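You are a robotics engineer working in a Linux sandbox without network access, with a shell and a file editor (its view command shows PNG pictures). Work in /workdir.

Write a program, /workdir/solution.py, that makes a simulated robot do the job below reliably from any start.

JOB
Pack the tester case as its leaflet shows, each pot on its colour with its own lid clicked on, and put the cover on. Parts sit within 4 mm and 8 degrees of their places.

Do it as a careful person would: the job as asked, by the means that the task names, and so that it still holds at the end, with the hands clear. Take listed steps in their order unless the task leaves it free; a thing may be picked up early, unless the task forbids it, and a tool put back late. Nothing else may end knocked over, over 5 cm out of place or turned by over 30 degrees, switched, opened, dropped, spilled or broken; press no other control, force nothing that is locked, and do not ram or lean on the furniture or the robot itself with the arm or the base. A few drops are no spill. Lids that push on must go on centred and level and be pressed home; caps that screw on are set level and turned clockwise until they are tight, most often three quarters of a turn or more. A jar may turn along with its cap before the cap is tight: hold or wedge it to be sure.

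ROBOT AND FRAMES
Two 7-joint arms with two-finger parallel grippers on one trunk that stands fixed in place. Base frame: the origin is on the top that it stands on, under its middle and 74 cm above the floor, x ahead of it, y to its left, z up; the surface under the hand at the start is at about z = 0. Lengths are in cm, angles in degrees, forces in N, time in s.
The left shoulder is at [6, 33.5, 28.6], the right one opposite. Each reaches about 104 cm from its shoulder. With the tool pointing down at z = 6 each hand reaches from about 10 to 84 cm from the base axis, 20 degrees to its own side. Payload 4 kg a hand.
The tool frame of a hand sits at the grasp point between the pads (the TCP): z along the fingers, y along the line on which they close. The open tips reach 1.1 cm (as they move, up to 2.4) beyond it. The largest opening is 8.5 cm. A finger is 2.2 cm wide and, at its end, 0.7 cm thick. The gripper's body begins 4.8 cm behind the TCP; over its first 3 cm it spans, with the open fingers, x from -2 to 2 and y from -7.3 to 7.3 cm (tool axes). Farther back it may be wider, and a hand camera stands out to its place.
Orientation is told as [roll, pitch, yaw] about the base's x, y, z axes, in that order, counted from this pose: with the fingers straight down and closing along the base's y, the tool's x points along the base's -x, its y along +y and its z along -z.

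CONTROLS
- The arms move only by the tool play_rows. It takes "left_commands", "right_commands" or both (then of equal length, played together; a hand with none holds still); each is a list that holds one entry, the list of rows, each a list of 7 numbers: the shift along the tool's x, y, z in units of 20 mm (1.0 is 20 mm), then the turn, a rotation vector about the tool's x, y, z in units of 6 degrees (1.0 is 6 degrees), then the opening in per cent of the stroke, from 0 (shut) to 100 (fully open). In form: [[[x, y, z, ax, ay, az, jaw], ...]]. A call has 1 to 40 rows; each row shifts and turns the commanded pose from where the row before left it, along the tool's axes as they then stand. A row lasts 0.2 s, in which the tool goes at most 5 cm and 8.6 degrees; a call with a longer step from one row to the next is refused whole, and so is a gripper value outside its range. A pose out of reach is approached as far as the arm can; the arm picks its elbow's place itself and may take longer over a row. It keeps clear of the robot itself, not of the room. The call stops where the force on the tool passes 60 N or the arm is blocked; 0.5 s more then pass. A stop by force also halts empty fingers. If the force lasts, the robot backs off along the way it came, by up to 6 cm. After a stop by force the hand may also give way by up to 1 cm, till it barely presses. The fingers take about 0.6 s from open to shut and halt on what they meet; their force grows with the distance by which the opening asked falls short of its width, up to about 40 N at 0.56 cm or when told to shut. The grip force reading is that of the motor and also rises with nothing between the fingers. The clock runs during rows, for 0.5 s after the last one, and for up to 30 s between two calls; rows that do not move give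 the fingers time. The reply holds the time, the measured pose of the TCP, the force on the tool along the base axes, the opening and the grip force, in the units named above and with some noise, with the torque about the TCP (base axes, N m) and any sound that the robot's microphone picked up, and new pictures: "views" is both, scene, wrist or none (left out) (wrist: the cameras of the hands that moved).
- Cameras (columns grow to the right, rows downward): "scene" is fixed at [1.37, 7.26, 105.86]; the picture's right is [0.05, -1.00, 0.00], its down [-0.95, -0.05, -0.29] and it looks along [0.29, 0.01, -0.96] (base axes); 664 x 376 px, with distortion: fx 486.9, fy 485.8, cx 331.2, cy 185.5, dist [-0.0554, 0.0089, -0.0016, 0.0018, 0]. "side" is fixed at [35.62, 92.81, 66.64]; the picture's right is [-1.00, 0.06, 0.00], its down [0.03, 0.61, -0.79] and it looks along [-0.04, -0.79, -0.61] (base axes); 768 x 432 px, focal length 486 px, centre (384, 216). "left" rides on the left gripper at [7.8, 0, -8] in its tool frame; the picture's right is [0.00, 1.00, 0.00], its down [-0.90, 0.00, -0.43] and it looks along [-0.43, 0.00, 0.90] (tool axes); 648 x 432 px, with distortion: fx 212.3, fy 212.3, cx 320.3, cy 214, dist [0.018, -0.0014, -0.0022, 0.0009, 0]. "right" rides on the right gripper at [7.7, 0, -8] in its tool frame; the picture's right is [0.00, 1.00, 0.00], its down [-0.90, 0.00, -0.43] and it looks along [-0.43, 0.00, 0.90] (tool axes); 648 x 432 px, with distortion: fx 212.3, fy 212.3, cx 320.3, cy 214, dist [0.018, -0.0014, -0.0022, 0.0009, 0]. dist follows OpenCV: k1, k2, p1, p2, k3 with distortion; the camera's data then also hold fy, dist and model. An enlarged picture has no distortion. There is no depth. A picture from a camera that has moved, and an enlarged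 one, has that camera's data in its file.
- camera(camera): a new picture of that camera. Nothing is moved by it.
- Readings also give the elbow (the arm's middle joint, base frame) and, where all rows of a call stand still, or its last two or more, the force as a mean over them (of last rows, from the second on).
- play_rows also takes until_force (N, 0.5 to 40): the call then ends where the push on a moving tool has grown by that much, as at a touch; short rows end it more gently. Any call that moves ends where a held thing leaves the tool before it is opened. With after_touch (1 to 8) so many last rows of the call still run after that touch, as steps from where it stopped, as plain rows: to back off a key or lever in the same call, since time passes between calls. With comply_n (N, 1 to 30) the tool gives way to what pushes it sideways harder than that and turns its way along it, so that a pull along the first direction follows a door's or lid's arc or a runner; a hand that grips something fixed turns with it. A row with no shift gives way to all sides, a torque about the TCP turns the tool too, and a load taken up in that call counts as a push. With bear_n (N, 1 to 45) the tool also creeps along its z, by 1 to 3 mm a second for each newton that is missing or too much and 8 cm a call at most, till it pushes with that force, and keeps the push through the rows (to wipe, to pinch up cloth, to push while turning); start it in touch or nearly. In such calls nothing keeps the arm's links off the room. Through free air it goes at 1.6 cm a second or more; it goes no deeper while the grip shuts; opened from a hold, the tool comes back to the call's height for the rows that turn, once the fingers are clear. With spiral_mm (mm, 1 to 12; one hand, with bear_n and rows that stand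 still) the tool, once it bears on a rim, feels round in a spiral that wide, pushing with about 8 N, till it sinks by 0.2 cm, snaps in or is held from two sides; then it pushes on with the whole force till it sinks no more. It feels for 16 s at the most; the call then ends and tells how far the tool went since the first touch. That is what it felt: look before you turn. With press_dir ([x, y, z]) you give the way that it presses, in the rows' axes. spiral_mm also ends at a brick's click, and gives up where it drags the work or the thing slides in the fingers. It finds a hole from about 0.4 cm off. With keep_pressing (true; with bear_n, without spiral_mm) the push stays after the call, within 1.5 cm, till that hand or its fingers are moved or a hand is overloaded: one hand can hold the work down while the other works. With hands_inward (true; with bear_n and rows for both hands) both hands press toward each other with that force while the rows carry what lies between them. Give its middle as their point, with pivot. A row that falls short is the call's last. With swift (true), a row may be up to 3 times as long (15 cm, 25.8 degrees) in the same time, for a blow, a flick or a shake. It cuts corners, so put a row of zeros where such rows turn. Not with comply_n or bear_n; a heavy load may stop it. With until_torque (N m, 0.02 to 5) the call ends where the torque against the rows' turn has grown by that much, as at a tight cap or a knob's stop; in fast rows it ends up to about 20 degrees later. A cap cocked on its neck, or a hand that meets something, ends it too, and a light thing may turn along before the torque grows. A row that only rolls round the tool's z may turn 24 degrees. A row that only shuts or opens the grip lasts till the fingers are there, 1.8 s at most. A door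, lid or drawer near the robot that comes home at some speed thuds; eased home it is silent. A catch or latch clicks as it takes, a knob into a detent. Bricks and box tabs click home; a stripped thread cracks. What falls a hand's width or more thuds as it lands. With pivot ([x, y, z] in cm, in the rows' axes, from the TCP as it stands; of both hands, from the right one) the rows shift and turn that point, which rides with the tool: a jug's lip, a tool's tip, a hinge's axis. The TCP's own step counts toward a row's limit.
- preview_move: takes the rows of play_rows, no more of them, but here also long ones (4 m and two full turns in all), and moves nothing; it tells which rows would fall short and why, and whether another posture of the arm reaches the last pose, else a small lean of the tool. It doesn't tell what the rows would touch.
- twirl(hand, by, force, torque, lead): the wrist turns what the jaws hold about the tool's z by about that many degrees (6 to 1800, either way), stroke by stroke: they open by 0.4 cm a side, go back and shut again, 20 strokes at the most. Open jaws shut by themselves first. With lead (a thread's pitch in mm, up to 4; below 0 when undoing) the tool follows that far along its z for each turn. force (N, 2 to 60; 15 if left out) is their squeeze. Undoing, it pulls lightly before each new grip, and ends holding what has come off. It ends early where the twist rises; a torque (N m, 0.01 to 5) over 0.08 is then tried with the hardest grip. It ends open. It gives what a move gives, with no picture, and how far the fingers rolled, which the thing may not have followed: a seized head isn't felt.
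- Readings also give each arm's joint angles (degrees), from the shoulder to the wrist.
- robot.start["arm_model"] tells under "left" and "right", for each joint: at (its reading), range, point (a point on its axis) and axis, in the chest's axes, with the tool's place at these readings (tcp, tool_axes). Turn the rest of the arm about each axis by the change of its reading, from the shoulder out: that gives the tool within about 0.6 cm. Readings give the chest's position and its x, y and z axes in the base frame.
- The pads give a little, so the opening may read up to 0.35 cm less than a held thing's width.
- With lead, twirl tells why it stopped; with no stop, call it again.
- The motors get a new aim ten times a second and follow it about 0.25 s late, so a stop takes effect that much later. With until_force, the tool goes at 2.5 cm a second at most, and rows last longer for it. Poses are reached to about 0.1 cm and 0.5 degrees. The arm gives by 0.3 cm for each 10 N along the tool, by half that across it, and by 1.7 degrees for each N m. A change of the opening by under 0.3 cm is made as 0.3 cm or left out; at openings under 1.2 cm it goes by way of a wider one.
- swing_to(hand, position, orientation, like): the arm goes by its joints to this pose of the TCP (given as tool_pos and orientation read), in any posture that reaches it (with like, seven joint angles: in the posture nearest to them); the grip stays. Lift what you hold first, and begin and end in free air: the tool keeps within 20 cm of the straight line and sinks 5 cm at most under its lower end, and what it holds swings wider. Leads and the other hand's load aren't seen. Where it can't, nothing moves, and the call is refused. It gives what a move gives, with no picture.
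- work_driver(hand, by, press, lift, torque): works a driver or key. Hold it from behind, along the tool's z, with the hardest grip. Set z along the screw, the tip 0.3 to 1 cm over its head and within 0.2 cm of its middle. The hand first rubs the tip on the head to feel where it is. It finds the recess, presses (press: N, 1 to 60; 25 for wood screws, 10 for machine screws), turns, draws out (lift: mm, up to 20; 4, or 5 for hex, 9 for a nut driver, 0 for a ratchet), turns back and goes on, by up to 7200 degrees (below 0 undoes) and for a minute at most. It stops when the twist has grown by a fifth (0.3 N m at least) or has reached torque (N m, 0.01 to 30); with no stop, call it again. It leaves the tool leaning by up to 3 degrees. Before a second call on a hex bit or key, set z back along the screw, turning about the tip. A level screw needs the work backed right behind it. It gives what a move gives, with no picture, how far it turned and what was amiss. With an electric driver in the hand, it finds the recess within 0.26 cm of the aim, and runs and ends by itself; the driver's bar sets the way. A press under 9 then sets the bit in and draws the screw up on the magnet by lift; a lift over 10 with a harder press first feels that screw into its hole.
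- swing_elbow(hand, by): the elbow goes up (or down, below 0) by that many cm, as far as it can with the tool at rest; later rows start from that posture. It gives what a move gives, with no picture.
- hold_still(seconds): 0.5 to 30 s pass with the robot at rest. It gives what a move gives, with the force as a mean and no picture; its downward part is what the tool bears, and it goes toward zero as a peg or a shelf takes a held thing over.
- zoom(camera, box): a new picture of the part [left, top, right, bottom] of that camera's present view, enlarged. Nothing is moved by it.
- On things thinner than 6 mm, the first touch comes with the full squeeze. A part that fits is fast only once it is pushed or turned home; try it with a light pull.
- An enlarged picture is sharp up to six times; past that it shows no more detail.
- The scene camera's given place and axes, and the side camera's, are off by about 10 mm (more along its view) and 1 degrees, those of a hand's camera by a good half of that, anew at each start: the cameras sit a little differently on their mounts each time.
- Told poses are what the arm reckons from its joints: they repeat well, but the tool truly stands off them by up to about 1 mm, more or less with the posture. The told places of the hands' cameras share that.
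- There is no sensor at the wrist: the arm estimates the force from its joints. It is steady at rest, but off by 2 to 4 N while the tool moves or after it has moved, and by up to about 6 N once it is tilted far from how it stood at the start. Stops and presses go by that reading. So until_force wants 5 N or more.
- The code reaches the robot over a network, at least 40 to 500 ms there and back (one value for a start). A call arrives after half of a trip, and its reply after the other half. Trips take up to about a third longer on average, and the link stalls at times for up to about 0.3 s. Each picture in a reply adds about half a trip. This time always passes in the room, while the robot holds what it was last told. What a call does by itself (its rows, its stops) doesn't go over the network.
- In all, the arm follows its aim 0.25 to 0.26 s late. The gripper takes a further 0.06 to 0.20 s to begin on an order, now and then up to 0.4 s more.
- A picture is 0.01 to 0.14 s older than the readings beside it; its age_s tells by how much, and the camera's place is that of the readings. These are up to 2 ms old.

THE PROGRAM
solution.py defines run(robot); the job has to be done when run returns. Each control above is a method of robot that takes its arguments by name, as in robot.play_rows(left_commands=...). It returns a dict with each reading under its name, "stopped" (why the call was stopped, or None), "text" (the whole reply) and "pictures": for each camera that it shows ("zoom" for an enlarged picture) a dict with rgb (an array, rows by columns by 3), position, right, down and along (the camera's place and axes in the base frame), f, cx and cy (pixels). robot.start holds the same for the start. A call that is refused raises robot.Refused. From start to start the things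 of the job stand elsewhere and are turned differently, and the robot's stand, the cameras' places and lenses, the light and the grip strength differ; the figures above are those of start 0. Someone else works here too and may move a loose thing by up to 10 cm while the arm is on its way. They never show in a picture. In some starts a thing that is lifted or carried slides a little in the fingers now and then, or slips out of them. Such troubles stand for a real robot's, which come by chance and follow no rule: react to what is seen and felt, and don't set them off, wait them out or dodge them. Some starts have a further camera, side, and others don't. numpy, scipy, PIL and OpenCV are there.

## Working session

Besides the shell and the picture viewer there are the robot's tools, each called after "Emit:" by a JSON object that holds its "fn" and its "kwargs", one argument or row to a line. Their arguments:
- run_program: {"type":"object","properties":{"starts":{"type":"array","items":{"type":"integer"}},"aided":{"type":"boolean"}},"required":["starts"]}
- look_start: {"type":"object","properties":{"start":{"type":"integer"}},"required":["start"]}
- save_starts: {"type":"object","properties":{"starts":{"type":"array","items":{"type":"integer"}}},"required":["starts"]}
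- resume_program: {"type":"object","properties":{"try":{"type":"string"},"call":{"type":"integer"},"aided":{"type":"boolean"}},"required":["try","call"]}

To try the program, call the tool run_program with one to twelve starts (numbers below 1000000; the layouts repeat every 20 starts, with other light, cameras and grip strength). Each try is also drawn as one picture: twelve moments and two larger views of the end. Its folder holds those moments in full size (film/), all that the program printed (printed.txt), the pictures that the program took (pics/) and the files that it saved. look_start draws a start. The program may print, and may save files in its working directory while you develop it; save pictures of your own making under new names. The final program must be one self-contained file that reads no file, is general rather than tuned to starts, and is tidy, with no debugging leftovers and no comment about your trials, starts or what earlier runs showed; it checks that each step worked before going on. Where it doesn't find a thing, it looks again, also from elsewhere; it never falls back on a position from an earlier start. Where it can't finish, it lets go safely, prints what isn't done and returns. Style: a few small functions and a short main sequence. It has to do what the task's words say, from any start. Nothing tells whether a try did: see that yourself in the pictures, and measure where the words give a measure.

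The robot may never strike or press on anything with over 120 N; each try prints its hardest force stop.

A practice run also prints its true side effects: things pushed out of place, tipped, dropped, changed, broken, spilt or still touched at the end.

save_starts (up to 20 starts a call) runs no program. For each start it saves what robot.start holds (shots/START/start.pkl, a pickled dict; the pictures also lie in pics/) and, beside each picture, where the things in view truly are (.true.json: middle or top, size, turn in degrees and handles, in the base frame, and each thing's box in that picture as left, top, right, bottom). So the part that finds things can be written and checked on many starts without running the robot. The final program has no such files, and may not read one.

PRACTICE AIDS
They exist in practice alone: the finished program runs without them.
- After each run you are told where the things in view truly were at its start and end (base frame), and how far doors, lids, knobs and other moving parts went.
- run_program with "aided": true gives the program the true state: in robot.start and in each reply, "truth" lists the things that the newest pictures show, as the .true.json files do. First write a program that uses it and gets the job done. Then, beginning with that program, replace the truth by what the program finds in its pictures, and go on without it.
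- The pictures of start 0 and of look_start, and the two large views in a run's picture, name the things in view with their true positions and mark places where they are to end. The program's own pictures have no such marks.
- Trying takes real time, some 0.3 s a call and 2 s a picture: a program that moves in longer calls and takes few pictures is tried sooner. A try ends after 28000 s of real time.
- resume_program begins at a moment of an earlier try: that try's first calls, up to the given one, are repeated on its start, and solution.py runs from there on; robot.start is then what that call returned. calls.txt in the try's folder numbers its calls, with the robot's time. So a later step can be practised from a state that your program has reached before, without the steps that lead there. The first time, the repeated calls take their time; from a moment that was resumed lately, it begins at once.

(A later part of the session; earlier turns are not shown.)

```bash
cd /workdir && cat src/c_vision.py src/d_arm.py
```

```text
# ---------------------------------------------------------------- vision

GOOD_FIT = .8
CROWD = 2.5
AREA = .5


def evidence(hsv, ranges):
    """From -1 to 1: how well these colours lie within the ranges of a paint."""
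    away = abs(hsv - np.mean(ranges, -1))
    away[..., 0] = 180 - abs(180 - away[..., 0])
    return np.clip(((np.ptp(ranges, axis=-1) / 2 - away) / (3, .05, .05)).min(-1), -1, 1)


def camera_pose(picture):
    return from_axes([picture[axis] for axis in ('right', 'down', 'along')], picture['position'])


class View:
    """A picture of a hand camera, without distortion and with the hand's own parts masked."""

    def __init__(self, picture, arm):
        self.f, self.centre, rgb = picture['f'], np.array([picture['cx'], picture['cy']]), picture['rgb']
        if 'dist' in picture:
            lens = np.array([[self.f, 0, picture['cx']], [0, self.f, picture['cy']], [0, 0, 1]])
            rgb = cv2.undistort(rgb, lens, np.array(picture['dist'], float))
        self.rgb = cv2.GaussianBlur(np.float32(rgb * arm.gains / 255), (0, 0), .8)
        self.hsv, self.glare = cv2.cvtColor(self.rgb, cv2.COLOR_RGB2HSV), rgb.min(-1) > 235
        self.arm, self.told = arm, camera_pose(picture)
        self.mask = np.pad(np.ones(np.subtract(rgb.shape[:2], 10), np.uint8), 5)
        for solid in finger_solids(arm.gap, .12) + PALM[:1]:
            outline = np.int32(self.project(carry(arm.pose, solid)))
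            cv2.fillConvexPoly(self.mask, cv2.convexHull(outline), 0)

    @property
    def camera(self):
        return self.told @ self.arm.mount

    @property
    def eye(self):
        return self.camera[:3, 3]

    def dehazed(self, thing):
        """This view without the milky veil that lies over the dark faces of the thing."""
        at, view = self.pixels(carry(thing.pose, thing.shape.dots[thing.shape.dot_paints == 'dark'])), copy.copy(self)
        if self.mask[at].any():
            veil = np.median(self.rgb[at][self.mask[at] > 0], 0)
            view.rgb = np.sqrt(np.clip(3 * (self.rgb ** 2 - veil ** 2) + .05, 0, 1))
            view.hsv = cv2.cvtColor(view.rgb, cv2.COLOR_RGB2HSV)
        return view

    def project(self, points):
        local = carry(inv(self.camera), points)
        return self.centre + self.f * local[..., :2] / local[..., 2:].clip(min=.5)

    def cast(self, pixels, height):
        """The points at this height that these pixels show."""
        rays = np.column_stack([(pixels - self.centre) / self.f, np.ones(len(pixels))]) @ self.camera[:3, :3].T
        return self.eye + rays * (height - self.eye[2]) / rays[:, 2:].clip(max=-.01)

    def pixels(self, points):
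        column, row = np.moveaxis(self.project(points).round().astype(int), -1, 0)
        return row.clip(0, self.mask.shape[0] - 1), column.clip(0, self.mask.shape[1] - 1)

    def blobs(self, paint):
        """The middle pixels of the patches of a paint that stand out from what is round them."""
        backdrop = cv2.resize(cv2.medianBlur(np.uint8(self.rgb[4::8, 4::8].clip(0, 1) * 255), 25), self.mask.shape[::-1]) / 255
        contrast = norm(np.subtract(*[rgb / (rgb.max(-1, keepdims=True) + .05) for rgb in (self.rgb, backdrop)]), axis=-1)
        found = np.uint8((evidence(self.hsv, PAINTS[paint]) > .3) & (contrast > .09)) & self.mask
        _, _, sizes, middles = cv2.connectedComponentsWithStats(cv2.morphologyEx(found, cv2.MORPH_OPEN, np.ones((3, 3))))
        return middles[1:][sizes[1:, -1] * (norm(self.cast(middles[1:], 2) - self.eye, axis=1) / self.f) ** 2 > 1]

    def votes(self, shape, poses):
        """For each pose and sample dot: how much it shows, and how well its paint agrees."""
        dots = carry(poses, shape.dots)
        sight = self.eye - dots
        facing = (sight * (shape.dot_normals @ poses[..., :3, :3].swapaxes(-1, -2))).sum(-1) / norm(sight, axis=-1)
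        at = self.pixels(dots)
        return facing.clip(min=0) * self.mask[at] * ~self.glare[at], evidence(self.hsv[at], shape.dot_ranges).clip(*shape.dot_votes)

    def shows(self, points, thing, others):
        shown = self.mask[self.pixels(points)] > 0
        for other in others:
            if not other.shape.clear:
                shown &= ~other.hides(self.eye, points, -.1 if other is thing else .15)
        return shown

    def match(self, thing, others, reach):
        """Points on the thing's visible edges, their normals in the picture, the edges found there and their strength."""
        shape = thing.shape
        used, facing = shape.outline(carry(inv(thing.pose), self.eye[None]))
        used[used] = self.shows(carry(thing.pose, shape.edges[used]), thing, others)
        local, faces = shape.edges[used], shape.between[used]
        if not used.any():
            return local, local[:, :2], local[:, :2], local[:, 0]
        points = carry(thing.pose, local)
        pixels = self.project(points)
        along = self.project(carry(thing.pose, local + .01 * shape.tangents[used])) - pixels
        normals = along[:, ::-1] * (1, -1) / (norm(along, axis=1, keepdims=True) + 1e-9)
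        scale = self.f / norm(points - self.eye, axis=1, keepdims=True)
        span, steps = np.maximum(reach * scale, 2) * normals, np.linspace(-1, 1, 33)
        trail = pixels[:, None] + steps[:, None] * span[:, None]
        slope = norm(np.subtract(*self.beside(trail, normals * .7)), axis=-1)
        ahead, behind = self.beside(trail, normals * np.maximum(1.5, scale / 16), cv2.COLOR_RGB2HSV)
        sides = np.sign(((self.project(carry(thing.pose, shape.middles[faces])) - pixels[:, None]) * normals[:, None]).sum(-1))
        change = [evidence(ahead, ranges) - evidence(behind, ranges) for ranges in shape.ranges[faces.T][:, :, None]]
        painted = ((sides * facing[used]).T[..., None] * change).sum(0).clip(-1, 2)
        peak = (slope[:, 1:-1] >= slope[:, :-2]) & (slope[:, 1:-1] >= slope[:, 2:]) & (slope[:, 1:-1] > .012)
        best = (peak * (slope ** .5 * np.exp(painted / 2 - steps ** 2))[:, 1:-1]).argmax(1)
        before, top, after = np.take_along_axis(slope, best[:, None] + np.arange(3), 1).T
        shift = steps[best + 1] + ((after - before) / (2 * top - before - after + 1e-9)).clip(-1, 1) / 32
        shift[~peak.any(1)] = 50
        across, beside = abs((pixels[:, None] - pixels) @ np.stack([normals, normals[:, ::-1] * (1, -1)], -1)).transpose(2, 0, 1)
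        crowded = (across > .5) & (across < CROWD) & (beside < .6 * shape.spacing * scale)
        found = points, normals / np.maximum(reach / 4 * scale, .4), pixels + shift[:, None] * span, (top / .08).clip(max=1)
        return [item[~crowded.any(1)] for item in found]

    def beside(self, trail, offset, code=None):
        sides = [cv2.remap(self.rgb, np.float32(trail + sign * offset[:, None]), None, cv2.INTER_CUBIC) for sign in (1, -1)]
        return [cv2.cvtColor(side, code) for side in sides] if code else sides


def score(shape, poses, views, riders=()):
    """How well the paints agree with the views in each pose, and how much of the pictures that explains."""
    weights, votes = np.stack([view.votes(shape, poses) for view in views], 1)
    eyes = np.array([view.eye for view in views])[:, None]
    sizes = (eyes[..., 2] / norm(eyes - poses[:, :3, 3], axis=-1) / shape.radius) ** 2
    own = (weights * votes).sum((0, 2)) / (weights.sum((0, 2)) + 15) + AREA * (weights * votes @ shape.dot_areas * sizes).mean(0)
    return own + sum(score(rider.shape, poses @ rider.offset, views).clip(min=0) for rider in riders)


def search(shape, poses, views, freedom, settle=lambda poses: poses, weight=0, riders=()):
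    """The pose near one of these whose paints agree best with the views; with a weight, low poses are the likelier."""
    for spread in (1, .7, .45, .3, .2, .1):
        seeds = poses[np.arange(max(120, 12 * len(poses))) % len(poses)]
        changes = RANDOM.normal(0, spread, (len(seeds), len(freedom))) @ freedom
        poses = settle(np.concatenate([poses, nudge(seeds, changes)]))
        poses = poses[np.argsort(poses[:, 2, 3] * weight - score(shape, poses, views, riders))[:int(3 + 12 * spread)]]
    return poses[0]


def agreement(thing, views, others):
    """How much of the thing the views show, and how well that agrees with its paints (-1 to 1)."""
    shown = agreed = 0
    for view in views:
        weights, votes = view.votes(thing.shape, thing.pose)
        weights *= view.shows(carry(thing.pose, thing.shape.dots), thing, others)
        shown, agreed = shown + weights.sum(), agreed + weights @ votes
    return shown, agreed / (shown + 1e-9)


def fit(thing, views, others, freedom, reach=.3, riders=()):
    """Moves the thing, with its riders, onto the edges in the views. Returns the share of its edges that are met."""
    start, amounts = thing.pose, np.zeros(len(freedom))
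    probes, pairs = np.vstack([amounts, .01 * np.eye(len(freedom))]), list(itertools.product(views, [thing, *riders]))
    for span in (reach, reach * .6, max(reach * .3, .1), .1):
        matches = [view.match(member, others, span) for view, member in pairs]
        for _ in range(4):
            shifts = nudge(start, (amounts + probes) @ freedom) @ inv(thing.pose)
            misses = np.hstack([((view.project(carry(shifts, points)) - found) * normals).sum(-1)
                                for (view, _), (points, normals, found, _) in zip(pairs, matches)])
            slopes, weights = (misses[1:] - misses[0]) / .01, .2 / (1 + misses[0] ** 2 / 4) ** 2
            amounts -= np.linalg.solve(slopes * weights @ slopes.T + np.eye(len(freedom)),
                                       slopes * weights @ misses[0] + amounts)
        thing.pose = nudge(start, amounts @ freedom)
    return np.hstack([match[3] for match in matches]) @ (abs(misses[0]) < 2) / (misses.shape[1] + 5)


def best_fit(thing, views, others, freedom, reach, riders=(), tries=5, hint=None, enough=GOOD_FIT):
    """Fits the thing from its pose, from a hint and from poses round them, till it fits well. Returns that share."""
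    start, results = thing.pose, []
    for k in range(1, tries + 1):
        support = fit(thing, views, others, freedom, reach, riders)
        distance, angle = apart(start, thing.pose)
        oddness = (distance + np.radians(angle) * thing.shape.radius) / 15
        results.append((support + agreement(thing, views, others)[1] / 2 - oddness, support, thing.pose))
        _, support, best = max(results, key=lambda result: result[0])
        if support > enough:
            break
        scatter = RANDOM.normal(0, (k - 1) % 3, len(freedom)) @ freedom
        thing.pose = hint if k == 2 and hint is not None else nudge(best if k % 2 else start, scatter)
    thing.pose = best
    return support


# ---------------------------------------------------------------- arms

FULL_GAP = 8.5
PALM = [cylinder(3.8, (-6.5, -13)), box((-5.8, 0), (-1.8, 1.8), (-7.2, -11.3)),
        box((6.4, 10.8), (-2.2, 2.2), (-7.5, -12)), box((0, 7.5), (-4.7, 4.7), (-13.5, -17))]
LINK_RADII = np.array([8.5, 6, 5.5, 6.5, 8.5, 6, 5, 5.5, 6.5, 5.5, 5.5, 8, 8])


def tip_reach(gap):
    """How far the finger tips stand beyond the TCP."""
    return np.sqrt(5.67 ** 2 - (gap / 2 - .54) ** 2) - 3.18


def finger_solids(gap, grown=0.):
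    half, tip, knuckle = gap / 2 - grown, tip_reach(gap) + grown, min(6.4 + gap / 7, 7.3)
    pad = [(half, tip), (half + .75 + 2 * grown, tip), (half + 1.4, tip - 1.3), (half + 1.4, tip - 3.8), (half, tip - 3.8)]
    links = [(half + .2, tip - 3.8), (half + 1.4, tip - 3), (half + 3.1, tip - 4.8), (knuckle, -6.5), (knuckle, -9), (.7, -8)]
    return [np.array([(x, side * y, z) for y, z in section for x in (-wide - grown, wide + grown)])
            for side in (1, -1) for section, wide in ((pad, 1.1), (links, 1.8))]


def spread_points(solids):
    """Points at the corners of the solids and between them."""
    points = [a + share * (b - a) for solid in solids for a, b in itertools.combinations(solid, 2)
              for share in (0, .25, .5, .75, 1)]
    grid = np.array([point / (.35 if point[2] > -1.5 else .8 if point[2] > -5 else 1.5) for point in points]).round()
    return np.array(points)[np.unique(grid, axis=0, return_index=True)[1]]


class Arm:
    """One arm: its readings, its kinematics and its moves."""

    def __init__(self, robot, side):
        model, chest = robot.start['arm_model'][side], from_axes(robot.start['chest axes'], robot.start['chest position'])
        self.robot, self.side, self.mount, self.gains = robot, side, np.eye(4), np.ones(3)
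        self.rest, self.limits = np.array(model['at']), np.array(model['range'])
        self.tool = chest @ from_axes(model['tool_axes'], model['tcp'])
        self.places, self.axes = carry(chest, np.array(model['point'])), model['axis'] @ chest[:3, :3].T
        self.twists = [np.vstack([np.column_stack([np.cross(np.eye(3), axis), np.cross(place, axis)]), np.zeros(4)])
                       for place, axis in zip(self.places, self.axes)]
        self.snaps, self.setbacks = 0, []
        self.read(robot.start)
        self.opening, picture = FULL_GAP, robot.start['pictures'][side]
        self.camera_in_hand, self.parked = inv(self.pose) @ camera_pose(picture), self.angles
        self.balance(picture)

    def balance(self, picture):
        """Sets the camera's gains: roughly by the hand's own grey parts, then by the wood of the board."""
        view = View(picture, self)
        grey = view.rgb[(view.mask == 0) & (view.hsv[..., 2] < .3)].mean(0)
        self.gains = HAND_TINT * grey[1] / grey
        for _ in range(2):
            view = View(picture, self)
            self.gains *= WOOD_RGB / np.median(view.rgb[evidence(view.hsv, PAINTS['wood']) * view.mask > 0], 0)

    def read(self, reply):
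        self.reply, self.gap = reply, reply[self.side + '_finger_gap']
        self.snaps += 'snap' in str(reply.get('heard'))
        self.angles = np.array(reply[self.side + '_joint angles'])
        turn = Rotation.from_euler('xyz', reply[self.side + '_orientation'], degrees=True).as_rotvec(degrees=True)
        self.pose = self.aim = frame(reply[self.side + '_tool_pos'], turn) @ DOWN

    def holds(self, part):
        return self.gap > part.width - .65

    def chain(self, angles):
        """Tool poses, joint places and joint axes for rows of joint angles."""
        link, places, axes = np.tile(np.eye(4), (len(angles), 1, 1)), [], []
        for place, axis, twist, angle in zip(self.places, self.axes, self.twists, np.radians(angles - self.rest).T):
            places.append(link[:, :3, :3] @ place + link[:, :3, 3])
            axes.append(link[:, :3, :3] @ axis)
            link = link @ (np.eye(4) + np.sin(angle)[:, None, None] * twist + (1 - np.cos(angle))[:, None, None] * twist @ twist)
        return link @ self.tool, np.stack(places, 1), np.stack(axes, 1)

    def solve(self, poses, angles, steps, free=np.ones(7)):
        """Joint angles for the poses by least-norm steps, and whether they get there."""
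        for _ in range(steps):
            tools, places, axes = self.chain(angles)
            error = np.hstack([(poses - tools)[:, :3, 3] / 100, np.radians(turn_of(poses @ inv(tools)))])
            slopes = np.dstack([np.cross(axes, tools[:, None, :3, 3] - places) / 100, axes]) * free[:, None]
            step = np.degrees(slopes @ np.linalg.solve(slopes.swapaxes(1, 2) @ slopes + 1e-5 * np.eye(6), error[..., None]))[..., 0]
            angles = angles + step / np.maximum(1, abs(step).max(1, keepdims=True) / 35)
        return angles, norm(error, axis=1) < .005

    def upright(self, poses, swivel=0):
        """Joint angles for the poses with the elbow on top, and whether they get there."""
        x, y, _ = (carry(poses, np.array([[0, 0, -31.]]))[:, 0] - self.places[1]).T
        angles = np.tile([0, 20., swivel, 100, 0, 60, 0], (len(poses), 1))
        angles[:, 0] = np.degrees(np.arctan2(y, x)) * self.axes[0, 2] + swivel
        angles, reached = self.solve(poses, angles, 12, np.arange(7) != 2)
        return (angles + 180) % 360 - 180, reached

    def spheres(self, angles):
        """The middles of a row of spheres that enclose the arm."""
        tools, places, _ = self.chain(angles)
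        ends = [places[:, 1], places[:, 3], places[:, 5], tools[:, :3, 3]]
        shares = [(k, share) for k in range(2) for share in (0, .25, .5, .75)] + [(2, s) for s in (0, .2, .4, .6, .8)]
        return np.stack([ends[k] + share * (ends[k + 1] - ends[k]) for k, share in shares], 1)

    def play(self, poses, opening=None, rest=0, **options):
        """Takes the TCP through these poses, with the jaws at this opening. Rows count from the commanded pose, aim."""
        self.opening = self.opening if opening is None else min(opening, FULL_GAP)
        corners = [self.aim, *poses, *[poses[-1]] * rest]
        path = np.concatenate([[self.aim], *map(line, corners, corners[1:])])
        steps = inv(path[:-1]) @ path[1:]
        rows = np.column_stack([steps[:, :3, 3] / 2, turn_of(steps) / 6, np.full(len(steps), 100 * self.opening / FULL_GAP)])
        for first in range(0, len(rows), 40):
            self.read(self.robot.play_rows(**{self.side + '_commands': [rows[first:first + 40].tolist()]}, **options))
            if self.reply['stopped']:
                return
        if np.less(apart(path[-1], self.pose), (.25, 1.2)).all() and 'bear_n' not in options:
            self.aim = nudge(path[-1], between(path[-1], self.pose) / 3)

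    def swing(self, angles, splits=2):
        """Goes by the joints to this posture, in stages if the robot refuses the whole way. Tells whether it got there."""
        pose = self.chain(angles[None])[0][0]
        orientation = Rotation.from_matrix((pose @ DOWN)[:3, :3]).as_euler('xyz', degrees=True)
        try:
            self.read(self.robot.swing_to(hand=self.side, position=pose[:3, 3].tolist(),
                                          orientation=orientation.tolist(), like=angles.tolist()))
        except self.robot.Refused:
            return splits > 0 and all(self.swing(stop, splits - 1) for stop in ((self.angles + angles) / 2, angles))
        if self.reply['stopped']:
            raise Trouble(self.reply['stopped'])
        return True

    def view(self, points=None):
        """A new picture: the whole of it, or enlarged to show these points."""
        if points is None:
            return View(self.robot.camera(camera=self.side)['pictures'][self.side], self)
        whole = self.robot.start['pictures'][self.side]
        local = carry(inv(self.pose @ self.camera_in_hand @ self.mount), points)
        pixels = (whole['cx'], whole['cy']) + whole['f'] * local[:, :2] / local[:, 2:].clip(min=.5)
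        size = np.array(whole['rgb'].shape[1::-1])
        half = size / 2 * np.clip((np.ptp(pixels, axis=0) / size).max(), 1 / 5, 1)
        middle = np.clip((pixels.min(0) + pixels.max(0)) / 2, half, size - half)
        edges = np.r_[middle - half, middle + half].astype(int).tolist()
        return View(self.robot.zoom(camera=self.side, box=edges)['pictures']['zoom'], self)
```

```bash
cd /workdir && cat src/e_bench.py src/dev.py
```

```text
# ---------------------------------------------------------------- the bench and moves over it

FLAT = np.diag([1, 1, 0, 0, 0, 1.])[[0, 1, 5]]
JOINT_MARGINS = np.array([10, 6, 10, 3, 10, 6, 12])
HAND_POINTS = spread_points(finger_solids(FULL_GAP) + finger_solids(3) + PALM)
OPEN_SPACE = np.array([32, 0, 0])
PARKING = {'left': (2, 50, 30), 'right': (8, -44, 30)}


def fixture(*solids):
    return Shape([block((1, 1), (0, 1), .1, '', '')], solids)


class Bench:
    """All that is known of the room, and moves of the arms that keep clear of it."""

    def __init__(self, robot):
        self.arms, self.busy = [Arm(robot, 'left'), Arm(robot, 'right')], None
        self.board, self.case = Thing('board', board_shape(), frame([36, 10, 0])), Thing('case', case_shape())
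        leaflets = np.vstack([box((17.5, 40), (-44, 44), (0,)), box((32.5, 40), (-44, 44), (27,))])
        walls = box((-99, 99), (-99, -60.1), (0, 150)), box((36, 99), (-99, 99), (0, 150))
        self.room = Thing('room', fixture(leaflets, *walls), self.board.pose)
        pole = np.vstack([cylinder(2.2, (9,), (-2.4, 0)), cylinder(2.2, (80,), (-17, 0))])
        self.stand = Thing('stand', fixture(cylinder(5, (0, 7)), box((-13, 7.5), (-3, 3), (6.5, 11)), pole), np.eye(4))
        self.fixed = [Thing('table', fixture(box((-99, 99), (-99, 99), (-9, 0))), np.eye(4)), self.room, self.stand]
        self.fixed += [Thing('base', fixture(cylinder(4.8, (0, 22)), cylinder(7, (22, 34))), frame(arm.places[0] * (1, 1, 0)))
                       for arm in self.arms]
        self.parts = leaflet()

    def known(self):
        return [part for part in self.parts if part.pose is not None]

    def held_by(self, *holders):
        return [part for part in self.parts if part.holder in holders]

    def things(self):
        """All that stands on the table, as far as it is known."""
        return self.fixed[2:] + [self.case] * (self.case.pose is not None) + self.known()

    def clearance(self, tools, points, skip=()):
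        """For each obstacle and tool pose, the least distance from these points of the hand."""
        world, gaps = carry(tools, points), []
        for thing in [self.fixed[0], self.board, self.room] + self.things():
            if thing not in [*skip, *self.held_by(*self.arms)]:
                corners, distance = thing.corners(), np.full(world.shape[:2], 4.)
                near = ((world > corners.min(0) - 4) & (world < corners.max(0) + 4)).all(-1)
                distance[near] = thing.distance(world[near]).clip(max=4)
                gaps.append(distance.min(1) - (thing in self.fixed[1:]) - .3 * thing.shape.clear)
        return np.array(gaps)

    def slack(self, arm, angles):
        """How well each posture keeps from the joints' limits, the room and the other arm; it is usable above 0."""
        other = self.arms[arm is self.arms[0]]
        spheres, limits = arm.spheres(angles), np.minimum(angles - arm.limits[:, 0], arm.limits[:, 1] - angles)
        spacing = norm(spheres[:, :, None] - other.spheres(other.parked[None]), axis=-1) - LINK_RADII - LINK_RADII[:, None]
        room = np.minimum(self.room.distance(spheres), self.stand.distance(spheres)) - LINK_RADII
        return np.column_stack([(limits - JOINT_MARGINS) / 4, (angles[:, 5] - 8) / 4, room[:, 1:11] - 1,
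                                spacing.min(2) - 3]).min(1)

    def postures(self, arm, tools):
        """The best joint angles for each tool pose, and their slack."""
        options = [arm.upright(tools, swivel) for swivel in (20, 50, -10)]
        slacks = np.array([np.where(reached, self.slack(arm, angles), -9) for angles, reached in options])
        best, index = slacks.clip(max=4).argmax(0), np.arange(len(tools))
        return np.array([angles for angles, _ in options])[best, index], slacks[best, index]

    def margins(self, arm, angles, load, floor):
        """What each posture has to spare toward the arm's limits, each obstacle and the least height of the load."""
        tools = arm.chain(angles)[0]
        return np.vstack([self.slack(arm, angles), self.clearance(tools, load) - 1, carry(tools, load)[..., 2].min(1) - floor + 1])

    def swing_is_free(self, arm, first, last, *load):
        """Whether the swing runs fairly straight and keeps clear of everything, or as clear as it begins."""
        angles = np.linspace(first, last, 4 + int(abs(last - first).max() / 4))
        places = arm.chain(angles)[0][:, :3, 3]
        stray = places - np.linspace(places[0], places[-1], len(places))
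        if stray[:, 2].min() < -4 or norm(stray, axis=1).max() > 17:
            return False
        margins = self.margins(arm, angles, *load)
        return (margins >= np.minimum(0, margins[:, :1] - .3)).all()

    def detour(self, arm, ends, *load):
        """Postures that join two postures by free swings, found by growing a random tree from each; or None."""
        trees = [[[end]] for end in ends]
        for step in range(800):
            side = step % 2
            path, rest = [tree[int(len(tree) * RANDOM.random() ** 2)] for tree in (trees[side], trees[1 - side])]
            stops = path[-1] + np.outer(np.linspace(.6, 0, 24), rest[-1] - path[-1]) + RANDOM.normal(0, min(4 + step / 2, 12), (24, 7))
            for stop in stops[self.margins(arm, stops, *load).min(0) > .3][:4]:
                if self.swing_is_free(arm, path[-1], stop, *load):
                    trees[side].append(path + [stop])
                    if self.swing_is_free(arm, rest[-1], stop, *load):
                        return self.shortened(arm, (path + [stop] + rest[::-1])[::-1 if side else 1], *load)
                    break

    def shortened(self, arm, stops, *load):
        for first, last in sorted(itertools.combinations(range(len(stops)), 2), key=lambda pair: pair[0] - pair[1]):
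            if last > first + 1 and self.swing_is_free(arm, stops[first], stops[last], *load):
                return self.shortened(arm, stops[:first + 1] + stops[last:], *load)
        return stops

    def route(self, arm, goal, direct, load, floor):
        """Postures that lead from above the hand to above the goal by free swings, or None."""
        ends = np.array([arm.angles, self.postures(arm, goal[None])[0][0]])
        tools = arm.chain(ends)[0]
        lifts = floor - carry(tools, load)[..., 2].min(1)
        tops = [arm.solve(frame(np.outer((lifts + extra).clip(min=0), (0, 0, 1))) @ tools, ends, 5) for extra in (0, 3.5, 8)]
        for stops, reached in tops if direct else ():
            if reached.all() and self.swing_is_free(arm, *stops, load, floor):
                return stops
        return self.detour(arm, tops[0][0], load, floor)

    def travel(self, arm, goal, opening=None, load=HAND_POINTS, floor=11):
        """Lifts the hand, swings it across and lowers it to the goal."""
        for attempt in range(4):
            stops = self.route(arm, goal, not attempt, load, floor)
            if stops is None:
                break
            lift = (arm.chain(np.array([arm.angles, stops[0]]))[0][:, 2, 3]) @ (-1, 1)
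            if lift > .2:
                self.move(arm, [raised(arm.pose, lift)])
            if all(map(arm.swing, stops[1:])):
                return self.move(arm, [goal], opening)
        arm.setbacks.append(goal)
        raise Trouble(f'the {arm.side} hand has no free way')

    def move(self, arm, path, opening=None):
        arm.play(path, opening, rest=1)
        if arm.reply['stopped'] or norm((arm.pose - path[-1])[:3, 3]) > 1:
            raise Trouble(f'the {arm.side} hand did not get through: {arm.reply["stopped"]}')

    def best_pose(self, arm, tools, costs=0):
        """The easiest of these poses in free air."""
        slack = np.minimum(self.postures(arm, tools)[1], self.clearance(tools, HAND_POINTS).min(0) * 2 - 3)
        if slack.max() < 0:
            raise Trouble(f'the {arm.side} hand cannot get there')
        return tools[np.argmin(np.where(slack < 0, 99, costs + 2 * np.exp(-slack / 2)))]

    def park(self, arm):
        shifts = box((0, 6), (0, 6, 12), (0, 8))
        tools = products(frame(PARKING[arm.side] + shifts), about('z', np.arange(90, 271, 45))) @ DOWN
        self.travel(arm, self.best_pose(arm, self.board.pose @ tools, np.dot((.15, .005), apart(tools[2], tools))))
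        arm.parked, self.busy = arm.angles, None

    def use(self, arm):
        """Gets the other arm out of the way."""
        if self.busy not in (arm, None):
            self.park(self.busy)
        self.busy = arm

    def aim(self, arm, target, distance, yaw=180):
        """Brings the hand camera over the target."""
        self.use(arm)
        turns = np.array(list(itertools.product((0, -20, 20), (0, -20, 20), range(-150, 181, 30))))
        sight = carry(arm.camera_in_hand, distance * np.array([[0, -.24, .97]]))[0]
        tools = frame(target) @ about('z', yaw + turns[:, 2]) @ DOWN @ frame(turn=turns * (1, 1, 0)) @ frame(-sight)
        self.travel(arm, self.best_pose(arm, tools, abs(turns) @ (.04, .04, .02)), opening=FULL_GAP)

    def fit_case(self, views, reach):
        """Fits the case and what is packed in it to the views. Returns how well it fits; 0 if it is not there."""
        case, old, cover = self.case, self.case.pose, self.parts[-1]
        if cover.pose is not None and cover.hides(views[0].eye, old[None, :3, 3], 0)[0]:
            views = [view.dehazed(case) for view in views]
        case.pose = frame(old[:3, 3] * (1, 1, 0), turn_of(old) * (0, 0, 1))
        freedom = np.diag([1, 1, .4, 0, 0, 3]) * reach + np.diag([0, 0, 0, 1, 1, 0]) * (reach >= 1)
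        support = best_fit(case, views, self.things(), freedom, reach, self.held_by(case))
        self.case_fit = support, *agreement(case, views, self.things())  # DEBUG
        if support > .5:
            return support
        case.pose = old
        return 0

    def find_case(self, views, least=0):
        """Looks for the case by the colours of its wells and of what is in it. Returns how well it fits; 0 if it is not found."""
        case, old, riders = self.case, self.case.pose, self.held_by(self.case)
        riders = riders[sum(part.clicks for part in riders):]
        spots = np.vstack([view.cast(view.blobs('blue'), height) for view in views for height in (FOAM_TOP, 6)]) * (1, 1, 0)
        spots = spots[norm(spots - OPEN_SPACE, axis=1) < 45]
        poses = products(frame(spots), about('z', np.arange(0, 360, 15)) @ frame(np.negative(WELLS[4] + (0,))))
        poses = np.array([*poses, *[old] * (old is not None)])
        if len(poses):
            poses = poses[np.argsort(-score(case.shape, poses, views, riders))[:12]]
            case.pose = search(case.shape, poses, views, FLAT * [[.8], [.8], [6]], riders=riders)
            support = self.fit_case(views, 1)
            if support > least and sum(agreement(thing, views, self.things())[0] for thing in [case, *riders]) > 40:
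                return support
        case.pose = old
        return 0

    def track_case(self, views, reach):
        """Fits the case where it was, and looks for it if that goes badly. Tells whether the views show it."""
        support = self.fit_case(views, reach)
        return support > .62 or self.find_case(views[:1], support) or support

    def find_board(self, views):
        """Takes the board to lie under the case, and fits it to the views if there are any."""
        board, freedom = self.board, FLAT * [[2], [2], [.7]]
        board.pose = frame(self.case.pose[:3, 3] * (1, 1, 0) + (5.5, 0, 0))
        if views:
            hint = search(board.shape, board.pose[None], views, freedom)
            best_fit(board, views, self.things(), freedom, .8, tries=12, hint=hint, enough=.75)
        self.room.pose = board.pose

    def calibrate(self, views):
        """Finds how the hand cameras sit on their mounts, from their views of the case."""
        case = self.case
        seen = [(view, view.project(case.corners()[:16])) for view in views if self.find_case([view]) > .7]
        if min(sum(view.arm is arm for view, _ in seen) for arm in self.arms) < 2:
            raise Trouble('the case cannot be made out')

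        def misses(x):
            for arm, (shift, turn) in zip(self.arms, x[3:].reshape(2, 2, 3)):
                arm.mount = frame(shift, turn)
            case.pose = frame([*x[:2], 0], [0, 0, x[2]])
            return np.r_[np.ravel([(view.project(case.corners()[:16]) - pixels) / view.f for view, pixels in seen]) * 300, x[3:] * 3]

        misses(least_squares(misses, np.r_[case.pose[:2, 3], turn_of(case.pose)[2], np.zeros(12)], loss='soft_l1').x)


# ================================================================ development only
import pickle, time, traceback
np.set_printoptions(precision=2, suppress=True, linewidth=220)
_log = open('log.txt', 'w')
def log(*a): print(*a, file=_log, flush=True)
def P6(p): return None if p is None else np.r_[p[:3, 3], turn_of(p)]
class Spy:
    def __init__(s, robot):
        s.robot, s.start, s.Refused, s.n, s.truth, s.t = robot, robot.start, robot.Refused, 0, {}, 0
    def __getattr__(s, name):
        def call(**k):
            try: r = getattr(s.robot, name)(**k)
            except s.Refused as e: log('   REFUSED', name, k, e); raise
            s.n += 1; s.t = r.get('time_s', s.t)
            s.last = r
            h = k.get('hand') or k.get('camera') or ('left' if 'left_commands' in k else 'right')
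            rows = k.get(h + '_commands', [[]])[0]
            if name in ('play_rows', 'swing_to'):
                log(f'  [{s.n}] {s.t:.1f} {name[:5]} {h[0]} n={len(rows)}', {a: b for a, b in k.items() if a in ('until_force', 'bear_n')} or '',
                    r[h + '_tool_pos'], r[h + '_orientation'], 'F', r[h + '_wrist_force'], 'gap', r[h + '_finger_gap'],
                    r['stopped'] or '', r.get('heard') or '')
            elif name == 'preview_move': log(f'  [{s.n}] preview', r['text'][:200])
            return r
        return call
_init = View.__init__
_count = itertools.count()
TAG = ['start']; SKIP = []
SPY = [None]; BENCH = []
def _view(self, picture, arm):
    _init(self, picture, arm)
    self.number = next(_count)
    rec = dict(picture, rgb=cv2.imencode('.jpg', picture['rgb'], [1, 97, cv2.IMWRITE_JPEG_SAMPLING_FACTOR, cv2.IMWRITE_JPEG_SAMPLING_FACTOR_444])[1], side=arm.side, pose=arm.pose, gap=arm.gap, mount=arm.mount, gains=arm.gains, tag=TAG[0],
               truth=getattr(SPY[0], 'last', {}).get('truth') if 'last' in SPY[0].__dict__ else None, call=SPY[0].n,
               belief=BENCH and dict(case=BENCH[0].case.pose, board=BENCH[0].board.pose, parts=[(p.pose, getattr(p.holder, 'side', getattr(p.holder, 'name', None)), p.last) for p in BENCH[0].parts]))
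    pickle.dump(rec, open(f'view{self.number:03d}.pkl', 'wb'))
    log(f'  view {self.number} {TAG[0]} f={self.f:.0f}')
View.__init__ = _view
_binit = Bench.__init__
def _bench(self, robot):
    _binit(self, robot); BENCH.append(self)
Bench.__init__ = _bench
_look = look
def look(bench, views):
    before = [p.pose for p in bench.parts]; t = time.time(); _look(bench, views)
    for p, b in zip(bench.parts, before):
        if b is None and p.pose is not None: log('   found', p.name, round(p.sure, 2), p.pose[:3, 3], 'tilt', tilt(p.pose).round(), '' if p.last is None else 'moved %.2f' % apart(p.last, p.pose)[0], true_of(p))
        if b is not None and p.pose is None: log('   lost', p.name)
    log('   look %.1fs missing' % (time.time() - t), [p.name for p in bench.parts if p.pose is None])
def true_of(p):
    T = SPY[0].__dict__.get('last', {}).get('truth') or []
    T = T.get('things', T) if isinstance(T, dict) else T
    n = {'cover': 'case cover', 'brush': 'mini brush', 'roller': 'mini roller'}.get(p.name, p.name.replace('pot', 'tester'))
    c = [t for t in T if t['name'] == n]
    if not c or p.pose is None: return ''
    t = min(c, key=lambda t: norm(t['centre'] - p.pose[:3, 3]))
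    return f"TRUE-err {p.pose[:3, 3] - t['centre']} tilt {min(tilt(p.pose), 180 - tilt(p.pose)):.0f}/{t['tilt']}"
_sight = sight
def sight(bench, arm, part, views):
    o = part.offset
    try: _sight(bench, arm, part, views)
    finally:
        d, a = apart(o, part.offset)
        log('   sight', 'SLID' * bool(d > .35 or a > 6), part.offset[:3, 3] - o[:3, 3], turn_of(part.offset @ inv(o)).round(), np.round(getattr(part, 'held_fit', 0), 2), true_of(part))
_run = run
def run(robot):
    robot = SPY[0] = Spy(robot)
    try: _run(robot)
    except Exception: log(traceback.format_exc()); print(traceback.format_exc()[-400:])

def JOG(trial, on):
    a = RANDOM.random() * 7; j = np.array([np.cos(a), np.sin(a), 0]) * JOG_SIZE * (trial == 0) * on
    if j.any(): log('   jog', j)
    return j
JOG_SIZE = 0
Bench.case_fit = 0
_read = Arm.read
def _reading(arm, reply):
    _read(arm, reply)
    if BENCH:
        b = BENCH[0]; o = b.arms[arm is b.arms[0]]; s = arm.spheres(arm.angles[None])
        room = (np.minimum(b.room.distance(s), b.stand.distance(s)) - LINK_RADII)[0, 1:11].min()
        spacing = (norm(s[0][:, None] - o.spheres(o.angles[None])[0], axis=-1) - LINK_RADII - LINK_RADII[:, None]).min()
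        if room < 1.5 or spacing < 2: log('   NEAR', arm.side, round(room, 1), round(spacing, 1), arm.angles)
Arm.read = _reading
```

```bash
cd /workdir && cat src/f_finding.py; ./seg.sh 031_start106 "purple lid"; cat runs/031_start106/printed.txt; grep NEAR runs/031*/log.txt | head -30
```

```text
# ---------------------------------------------------------------- finding the parts

YAWS = about('z', np.arange(0, 360, 20))
SURE = .7


def ground(bench, points):
    """The height of what lies under these points."""
    heights = np.zeros(points.shape[:-1])
    for thing, half, top in ((bench.board, (16.25, 42.25), BOARD_TOP), (bench.case, (9.3, 11.1), FOAM_TOP)):
        heights[(abs(carry(inv(thing.pose), points)[..., :2]) < half).all(-1)] = top
    return heights


def settled(bench, part, poses, loose=False):
    """The poses, raised or lowered till the part touches the ground. Loose, it may lie higher or in a well."""
    corners, poses = carry(poses, part.shape.corners), poses.copy()
    heights = ground(bench, corners)
    rise, well = (heights - corners[..., 2]).max(-1), part.depth * (part.depth > 1) * (heights.max(-1) == FOAM_TOP)
    poses[..., 2, 3] += (rise - well).clip(min=0) if loose else rise
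    return poses


def oddness(bench, part):
    """How far the part's pose is from rest: the gap under its middle in cm, and more if it leans steeply."""
    points = np.vstack([part.corners(), carry(part.pose, part.shape.dots)])
    gaps = np.min([points[:, 2] - ground(bench, points)] + [other.distance(points) for other in bench.things() if other is not part], 0)
    sides = (points - part.pose[:3, 3]) @ cylinder(1, (0,)).T > -.1
    gap, lean = np.where(sides, gaps[:, None], 9).min(0).max(), abs((tilt(part.pose) + 45) % 90 - 45)
    return np.clip(gap - .3, 0, 3.7) + np.clip(lean / 10 - 2.5, 0, .6) if part.holder is None else 0


def sureness(bench, part, views, support):
    """From the share of its edges that are met and from its paints: how sure (up to 2) the part's pose is."""
    shown, agreed = agreement(part, views, bench.things())
    return (support + min(agreed, 2 * support)) * shown / (shown + 2) + .4 * part.shape.clear - oddness(bench, part) / 8


def shows_other_face(lid, view):
    """Whether the view shows the other face of a lid than its pose says. The hollow face is darker than its rim."""
    side = np.sign(carry(inv(lid.pose), view.eye[None])[0, 2])
    rim, inside = [view.hsv[view.pixels(carry(lid.pose, cylinder(radius, (.6 * side,))))][:, 2] for radius in (1.72, 1.42)]
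    return (np.mean(inside < .85 * rim) > .5) == (side > 0)


def refit(bench, part, poses, views, spread=1., loose=False):
    """How sure the pose is that fits the views best near these, and that pose. At an edge the part may lean."""
    shape, old, middle = part.shape, part.pose, poses[0, :3, 3]
    rim = (carry(poses[0], shape.corners)[:, None] + cylinder(1.3 * spread, (0,))).reshape(-1, 3)
    heights, loose, turn = ground(bench, rim), loose or ground(bench, middle[None])[0] > BOARD_TOP, 25 / shape.radius
    uphill = (heights - heights.min()) @ (rim - middle) * (1, 1, 0)
    tip = turn * (loose or uphill.any())
    lean = np.r_[0, 0, 0, np.cross(uphill, (0, 0, 1))] * 2 * tip / (norm(uphill) + .01)
    freedom, results = np.diag([.3, .3, .05 + tip / 100 + loose / 3, tip / 2, tip / 2, turn / 2]), []
    roaming = np.diag([.7, .7, 0, tip * loose, tip * loose, turn])
    roaming[2, :3] = loose * (views[0].eye - middle) / norm(views[0].eye - middle)
    for amount, reach in ((0, 1), (1, 1), (-1, 1), (0, 2.5), (.7, 1.5), (1.3, 1)):
        part.pose = search(shape, nudge(poses, amount * lean), views, roaming * spread,
                           lambda poses: settled(bench, part, poses, loose), .02 if loose else .25)
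        for _ in range(2):
            support = best_fit(part, views, bench.things(), freedom, max(.3 * reach, shape.radius / 20), tries=2 + 4 * shape.clear)
            if not (part.clicks and shows_other_face(part, views[0])):
                break
            part.pose = part.pose @ about('x', 180)
        fitted, part.pose = part.pose, settled(bench, part, part.pose[None], loose)[0]
        results.append((sureness(bench, part, views, support) - max(apart(fitted, part.pose)[0] - .25, 0) / 2, support, part.pose))
        if support > GOOD_FIT + .1 * loose or results[0][0] < .4:
            break
    part.pose = old
    sure, _, pose = max(results, key=lambda result: result[0] + result[1])
    return sure, pose


def vacant(bench, point, margin=.05):
    """Whether this point is over the table and in no known thing but the case."""
    x, y, _ = point - bench.board.pose[:3, 3]
    return (point[0] > -8 and x < 18 and -59 < y < 56
            and all(thing.distance(point[None])[0] > margin for thing in bench.things() if thing is not bench.case))


def seeing(bench, point, views):
    """The two views that show this point best."""
    others = [thing for thing in bench.things() if thing.distance(point[None])[0] > 0]
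    views = [view for view in views if view.shows(point[None], None, others)[0]]
    return sorted(views, key=lambda view: norm(view.eye - point) / view.f)[:2]


def has_room(bench, part, pose):
    """Whether the part could lie in this pose without cutting into the room or another loose part."""
    body, others = Thing('', part.shape, pose), [other for other in bench.held_by(None) if other.pose is not None]
    gaps = [bench.room.distance(body.corners())] + [body.distance(carry(other.pose, other.shape.dots)) for other in others]
    return vacant(bench, pose[:3, 3], -.3) and np.hstack(gaps).min() > -.5


def spots_of(bench, part, key, views):
    """Where the views show a key paint of the part, each with the direction to the camera."""
    shape, spots = part.shape, []
    height = (shape.corners[:, 2].max() + abs(shape.marks[key][2])) / 2 - shape.corners[:, 2].min()
    for view in views:
        pixels = view.blobs(key)
        pixels = pixels[norm(view.cast(pixels, FLOOR) - view.eye, axis=1) < (42 if key in ('paper', 'bright') else 99)]
        pixels = pixels[norm((view.cast(pixels, FLOOR) - (bench.case.pose @ part.seat)[:3, 3])[:, :2], axis=1) > 1.5]
        for spot in view.cast(pixels, ground(bench, view.cast(pixels, height + 2))[:, None] + height):
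            if all(norm(spot - other) > 1.2 for other, _ in spots) and (part.tries or seeing(bench, spot, [view])):
                spots.append((spot, (view.eye - spot) / norm(view.eye - spot)))
    return spots


def guesses(bench, part, key, spot, sight):
    """Sets of poses at the spot: one for each way that the part rests and, after a mishap, some any way up."""
    mark = frame(-part.shape.marks[key])
    for rest in part.rests[:1 if part.large and not part.tries else None] if vacant(bench, spot) else ():
        places = frame(spot + RANDOM.normal(0, .6, (12 * len(YAWS), 3))) @ np.tile(YAWS, (12, 1, 1))
        rolls = part.symmetries[RANDOM.integers(len(part.symmetries), size=len(places))]
        yield settled(bench, part, places @ rest @ rolls @ mark), .2 * np.allclose(rest, np.eye(4)), False
    for _ in range(3 if part.tries and not part.large and vacant(bench, spot + 4 * sight) else 0):
        places = spot + RANDOM.normal(0, .4, (2000, 3)) + RANDOM.uniform(-1, 4, (2000, 1)) * sight
        turns = Rotation.from_quat(RANDOM.normal(size=(2000, 4))).as_rotvec(degrees=True)
        yield settled(bench, part, frame(places, turns) @ mark, True), 0, True


def candidates(bench, part, views):
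    """Poses in which the views show a part like this one, and how sure each is."""
    found, ranked = [], []
    for pose in () if part.last is None else (part.last, bench.case.pose @ part.seat):
        if apart(pose, part.last)[0] < 6 and (best := seeing(bench, pose[:3, 3], views)):
            found.append((*refit(bench, part, pose[None], best), part))
    spots = [(key, *spot) for key in list(part.shape.marks)[:None if part.tries else 1] for spot in spots_of(bench, part, key, views)]
    for key, spot, sight in spots:
        for poses, bonus, loose in guesses(bench, part, key, spot, sight):
            if best := seeing(bench, spot + 4 * sight * loose, views):
                scores = score(part.shape, poses, best) - (bench.room.distance(carry(poses, part.shape.corners)).min(1) < -.8)
                poses = poses[np.argsort(-scores)[:5]]
                if scores.max() + bonus > .1 and vacant(bench, poses[0, :3, 3], -.3):
                    ranked.append((scores.max() + bonus, poses, best, loose))
    for _, poses, best, loose in sorted(ranked, key=lambda guess: -guess[0])[:10]:
        found.append((*refit(bench, part, poses, best, loose=loose), part))
    return found


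def look(bench, views):
    """Brings the belief in line with the views: checks the known things, then seeks the missing parts."""
    shown, agreed = agreement(bench.case, views, bench.things())
    if shown > 50 and agreed < .4:
        bench.find_case(views)
    for part in bench.known():
        shown, agreed = agreement(part, views, bench.things())
        if shown > 20 and part.holder is None:
            sure, pose = refit(bench, part, part.pose[None], seeing(bench, part.pose[:3, 3], views) or views, .3)
            if sure > part.sure - .1:
                part.pose, part.sure = pose, sure
            elif agreed < 0 and sure < SURE:
                part.forget()
    large = [part for part in bench.parts if part.large]
    for group, least in ((large, 1.25), ([part for part in bench.parts if part.clicks], 1.45), (bench.parts, 0)):
        found = [guess for part in group if part.pose is None for guess in candidates(bench, part, views)]
        for sure, pose, part in sorted(found, key=lambda guess: -guess[0]):
            if part.pose is None and sure > max(least, part.doubt) and has_room(bench, part, pose):
                part.pose, part.sure = pose, sure


def around(point, *halves):
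    """The corners of a level rectangle round this point."""
    return point + box(*[(-half, half) for half in np.broadcast_to(halves, 2)], (0,))


def survey(bench, target, yaw=180, distance=35):
    """Views of the table round the target, from the hand that gets there."""
    for arm in bench.arms[::1 if target[1] > -3 else -1]:
        try:
            bench.aim(arm, target, distance, yaw)
            return [arm.view(), arm.view(around(target, distance * .46, distance * .6))]
        except Trouble:
            continue
    return []


def view_case(bench, distance):
    """Measures from above where the case stands. Returns the views, if they show it."""
    views = survey(bench, bench.case.pose[:3, 3] + (0, 0, FOAM_TOP), distance=distance)
    return views if views and bench.track_case(views, .4) else []


def stations(bench):
    """Points over which the hands look for parts, from right to left."""
    right, middle, left = carry(bench.board.pose, box((3,), (-27, 0, 27), (2,)))
    return [right, np.array([13, -17, 2]), np.array([13, 12, 2]), middle, left]


def circle_case(bench, arm):
    """Views of the case from four sides."""
    middle, (x, y, _), views = bench.case.pose[:3, 3], bench.case.pose[:3, 3] - arm.places[0], []
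    sides = [(100, 30), (35, 21), (-35, 30), (-100, 21)]
    for side, distance in sides[::-1 if arm.angles[6] * arm.axes[0, 2] > 0 else 1]:
        bench.aim(arm, middle + (0, 0, FOAM_TOP), distance, 180 + np.degrees(np.arctan2(y, x)) - side)
        views.append(arm.view(around(middle + (0, 0, FOAM_TOP), 14)))
    return views


def get_bearings(bench):
    """Finds the case, the hand cameras' true places, the board and the parts."""
    left, right = bench.arms
    for target in ((30, 12, 0), (30, 0, 0), (30, 24, 0)):
        bench.aim(left, target, 44)
        if bench.find_case([left.view()]):
            break
    else:
        raise Trouble('the case is not to be seen')
    bench.find_board([])
    close, views = [], []
    for arm in (right, left):
        close += circle_case(bench, arm)
        for target in stations(bench):
            if (target[1] > -3) == (arm is left):
                views += survey(bench, target)
    for _ in range(3):
        bench.calibrate(views[::2] + close)
    bench.find_board(views[::2])
    look(bench, views)


def locate(bench, part, yaw):
    """Looks for a part whose place is not known: where it was last, then everywhere."""
    near = [] if part.last is None else [(part.last[:3, 3] * (1, 1, 0), yaw + turn, 28) for turn in (0, -70)]
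    margins = [(target, yaw, 30) for target in carry(bench.board.pose, box((0,), (-48, 46), (2,)))]
    for target in near + [(target, yaw, 35) for target in stations(bench)] + [((0, y, 2), 270, 28) for y in (-17, 17)] + margins:
        if part.pose is None:
            look(bench, survey(bench, *target))
    if part.pose is None:
        raise Trouble('it is not to be seen')
PART purple lid 0 [42.75 -23.87 1.54 -0.72 1.15 118.18]
v126  found purple lid 1.52 [42.8 -24.04 2.11] tilt 20.0 moved 0.60 
TROUBLE the fingers did not close on it
v127 v128 PART purple lid 1 None
v129 v130  found purple lid 1.73 [42.48 -24.62 1.7 ] tilt 4.0 moved 0.78 
v131  found purple lid 1.63 [42.48 -24.65 1.66] tilt 2.0 moved 0.05 
v132 v133 v134 v135  proud 0.16
 pressed -0.02 -0.19 1
PART purple lid 2 [32.67 12.96 5.79 -22.26 1.38 -125.93]
v168  found purple lid 1.86 [32.83 12.99 5.83] tilt 4.0 moved 0.17 
v169 v170 v171 v172  proud 0.09
 pressed -0.16 -0.24 0
v173  check purple lid 1.64 0.71 [1.38 -2.56 5.88 -2.42 2.46 0.46] [1.4 -2.6 5.7] [0.9 25.31 1. ]
PART purple lid 3 [32.83 13.03 5.96 -2.34 2.54 -3.58]
 pressed -0.16 -0.25 0
v174  check purple lid 1.73 0.8 [1.4 -2.64 5.84 0. 2.41 0.95] [1.4 -2.6 5.7] [0.87 25.55 1. ]
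PART purple lid 4 [32.84 12.94 5.91 0.09 2.41 -3.23]
 pressed -0.18 -0.23 0
v175  check purple lid 1.76 0.83 [1.43 -2.64 5.85 -0.52 2.91 0.57] [1.4 -2.6 5.7] [0.87 26.43 1. ]
PART purple lid 5 [32.83 12.9 5.95 -0.41 2.93 -3.6 ]
 pressed -0.18 -0.26 0
v176  check purple lid 1.77 0.85 [1.47 -2.67 5.82 -0.7 2.14 0.16] [1.4 -2.6 5.7] [0.88 26.48 1. ]
PART purple lid 6 [32.91 12.87 5.92 -0.62 2.16 -3.99]
 pressed -0.2 -0.27 0
v177  check purple lid 1.71 0.78 [1.51 -2.68 5.84 -0.53 2.86 0.18] [1.4 -2.6 5.7] [0.88 27.38 1. ]
PART purple lid 7 [32.95 12.86 5.95 -0.43 2.88 -4.01]
 pressed -0.2 -0.27 0
v178  check purple lid 1.75 0.83 [1.51 -2.67 5.82 -0.13 4.45 -3.28] [1.4 -2.6 5.7] [0.87 27.34 1. ]
PART purple lid 8 [32.94 12.87 5.93 0.03 4.45 -7.44]
 pressed -0.2 -0.26 0
v179  check purple lid 1.77 0.84 [1.49 -2.67 5.8 -0.88 3.66 -3.98] [1.4 -2.6 5.7] [0.87 27.33 1. ]
PART purple lid 9 [32.93 12.84 5.88 -0.75 3.69 -8.13]
 pressed -0.16 -0.24 0
v180  check purple lid 1.79 0.87 [1.5 -2.69 5.81 -1.5 3.63 -3.56] [1.4 -2.6 5.7] [0.89 27.38 1. ]
PART purple lid 10 [32.95 12.83 5.9 -1.37 3.69 -7.71]
 pressed -0.18 -0.25 0
v181  check purple lid 1.75 0.83 [1.51 -2.67 5.82 -1.17 3.63 -3.3 ] [1.4 -2.6 5.7] [0.87 27.34 1. ]
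PART purple lid 11 [32.96 12.86 5.9 -1.04 3.68 -7.46]
 pressed -0.17 -0.26 0
v182  check purple lid 1.79 0.86 [1.5 -2.67 5.81 -0.93 3.65 -3.24] [1.4 -2.6 5.7] [0.88 27.36 1. ]
red pot: stopped (right hand): the held thing left the tool; the commanded pose is now the measured one
purple lid: the fingers did not close on it
Not done: purple lid, cover
```

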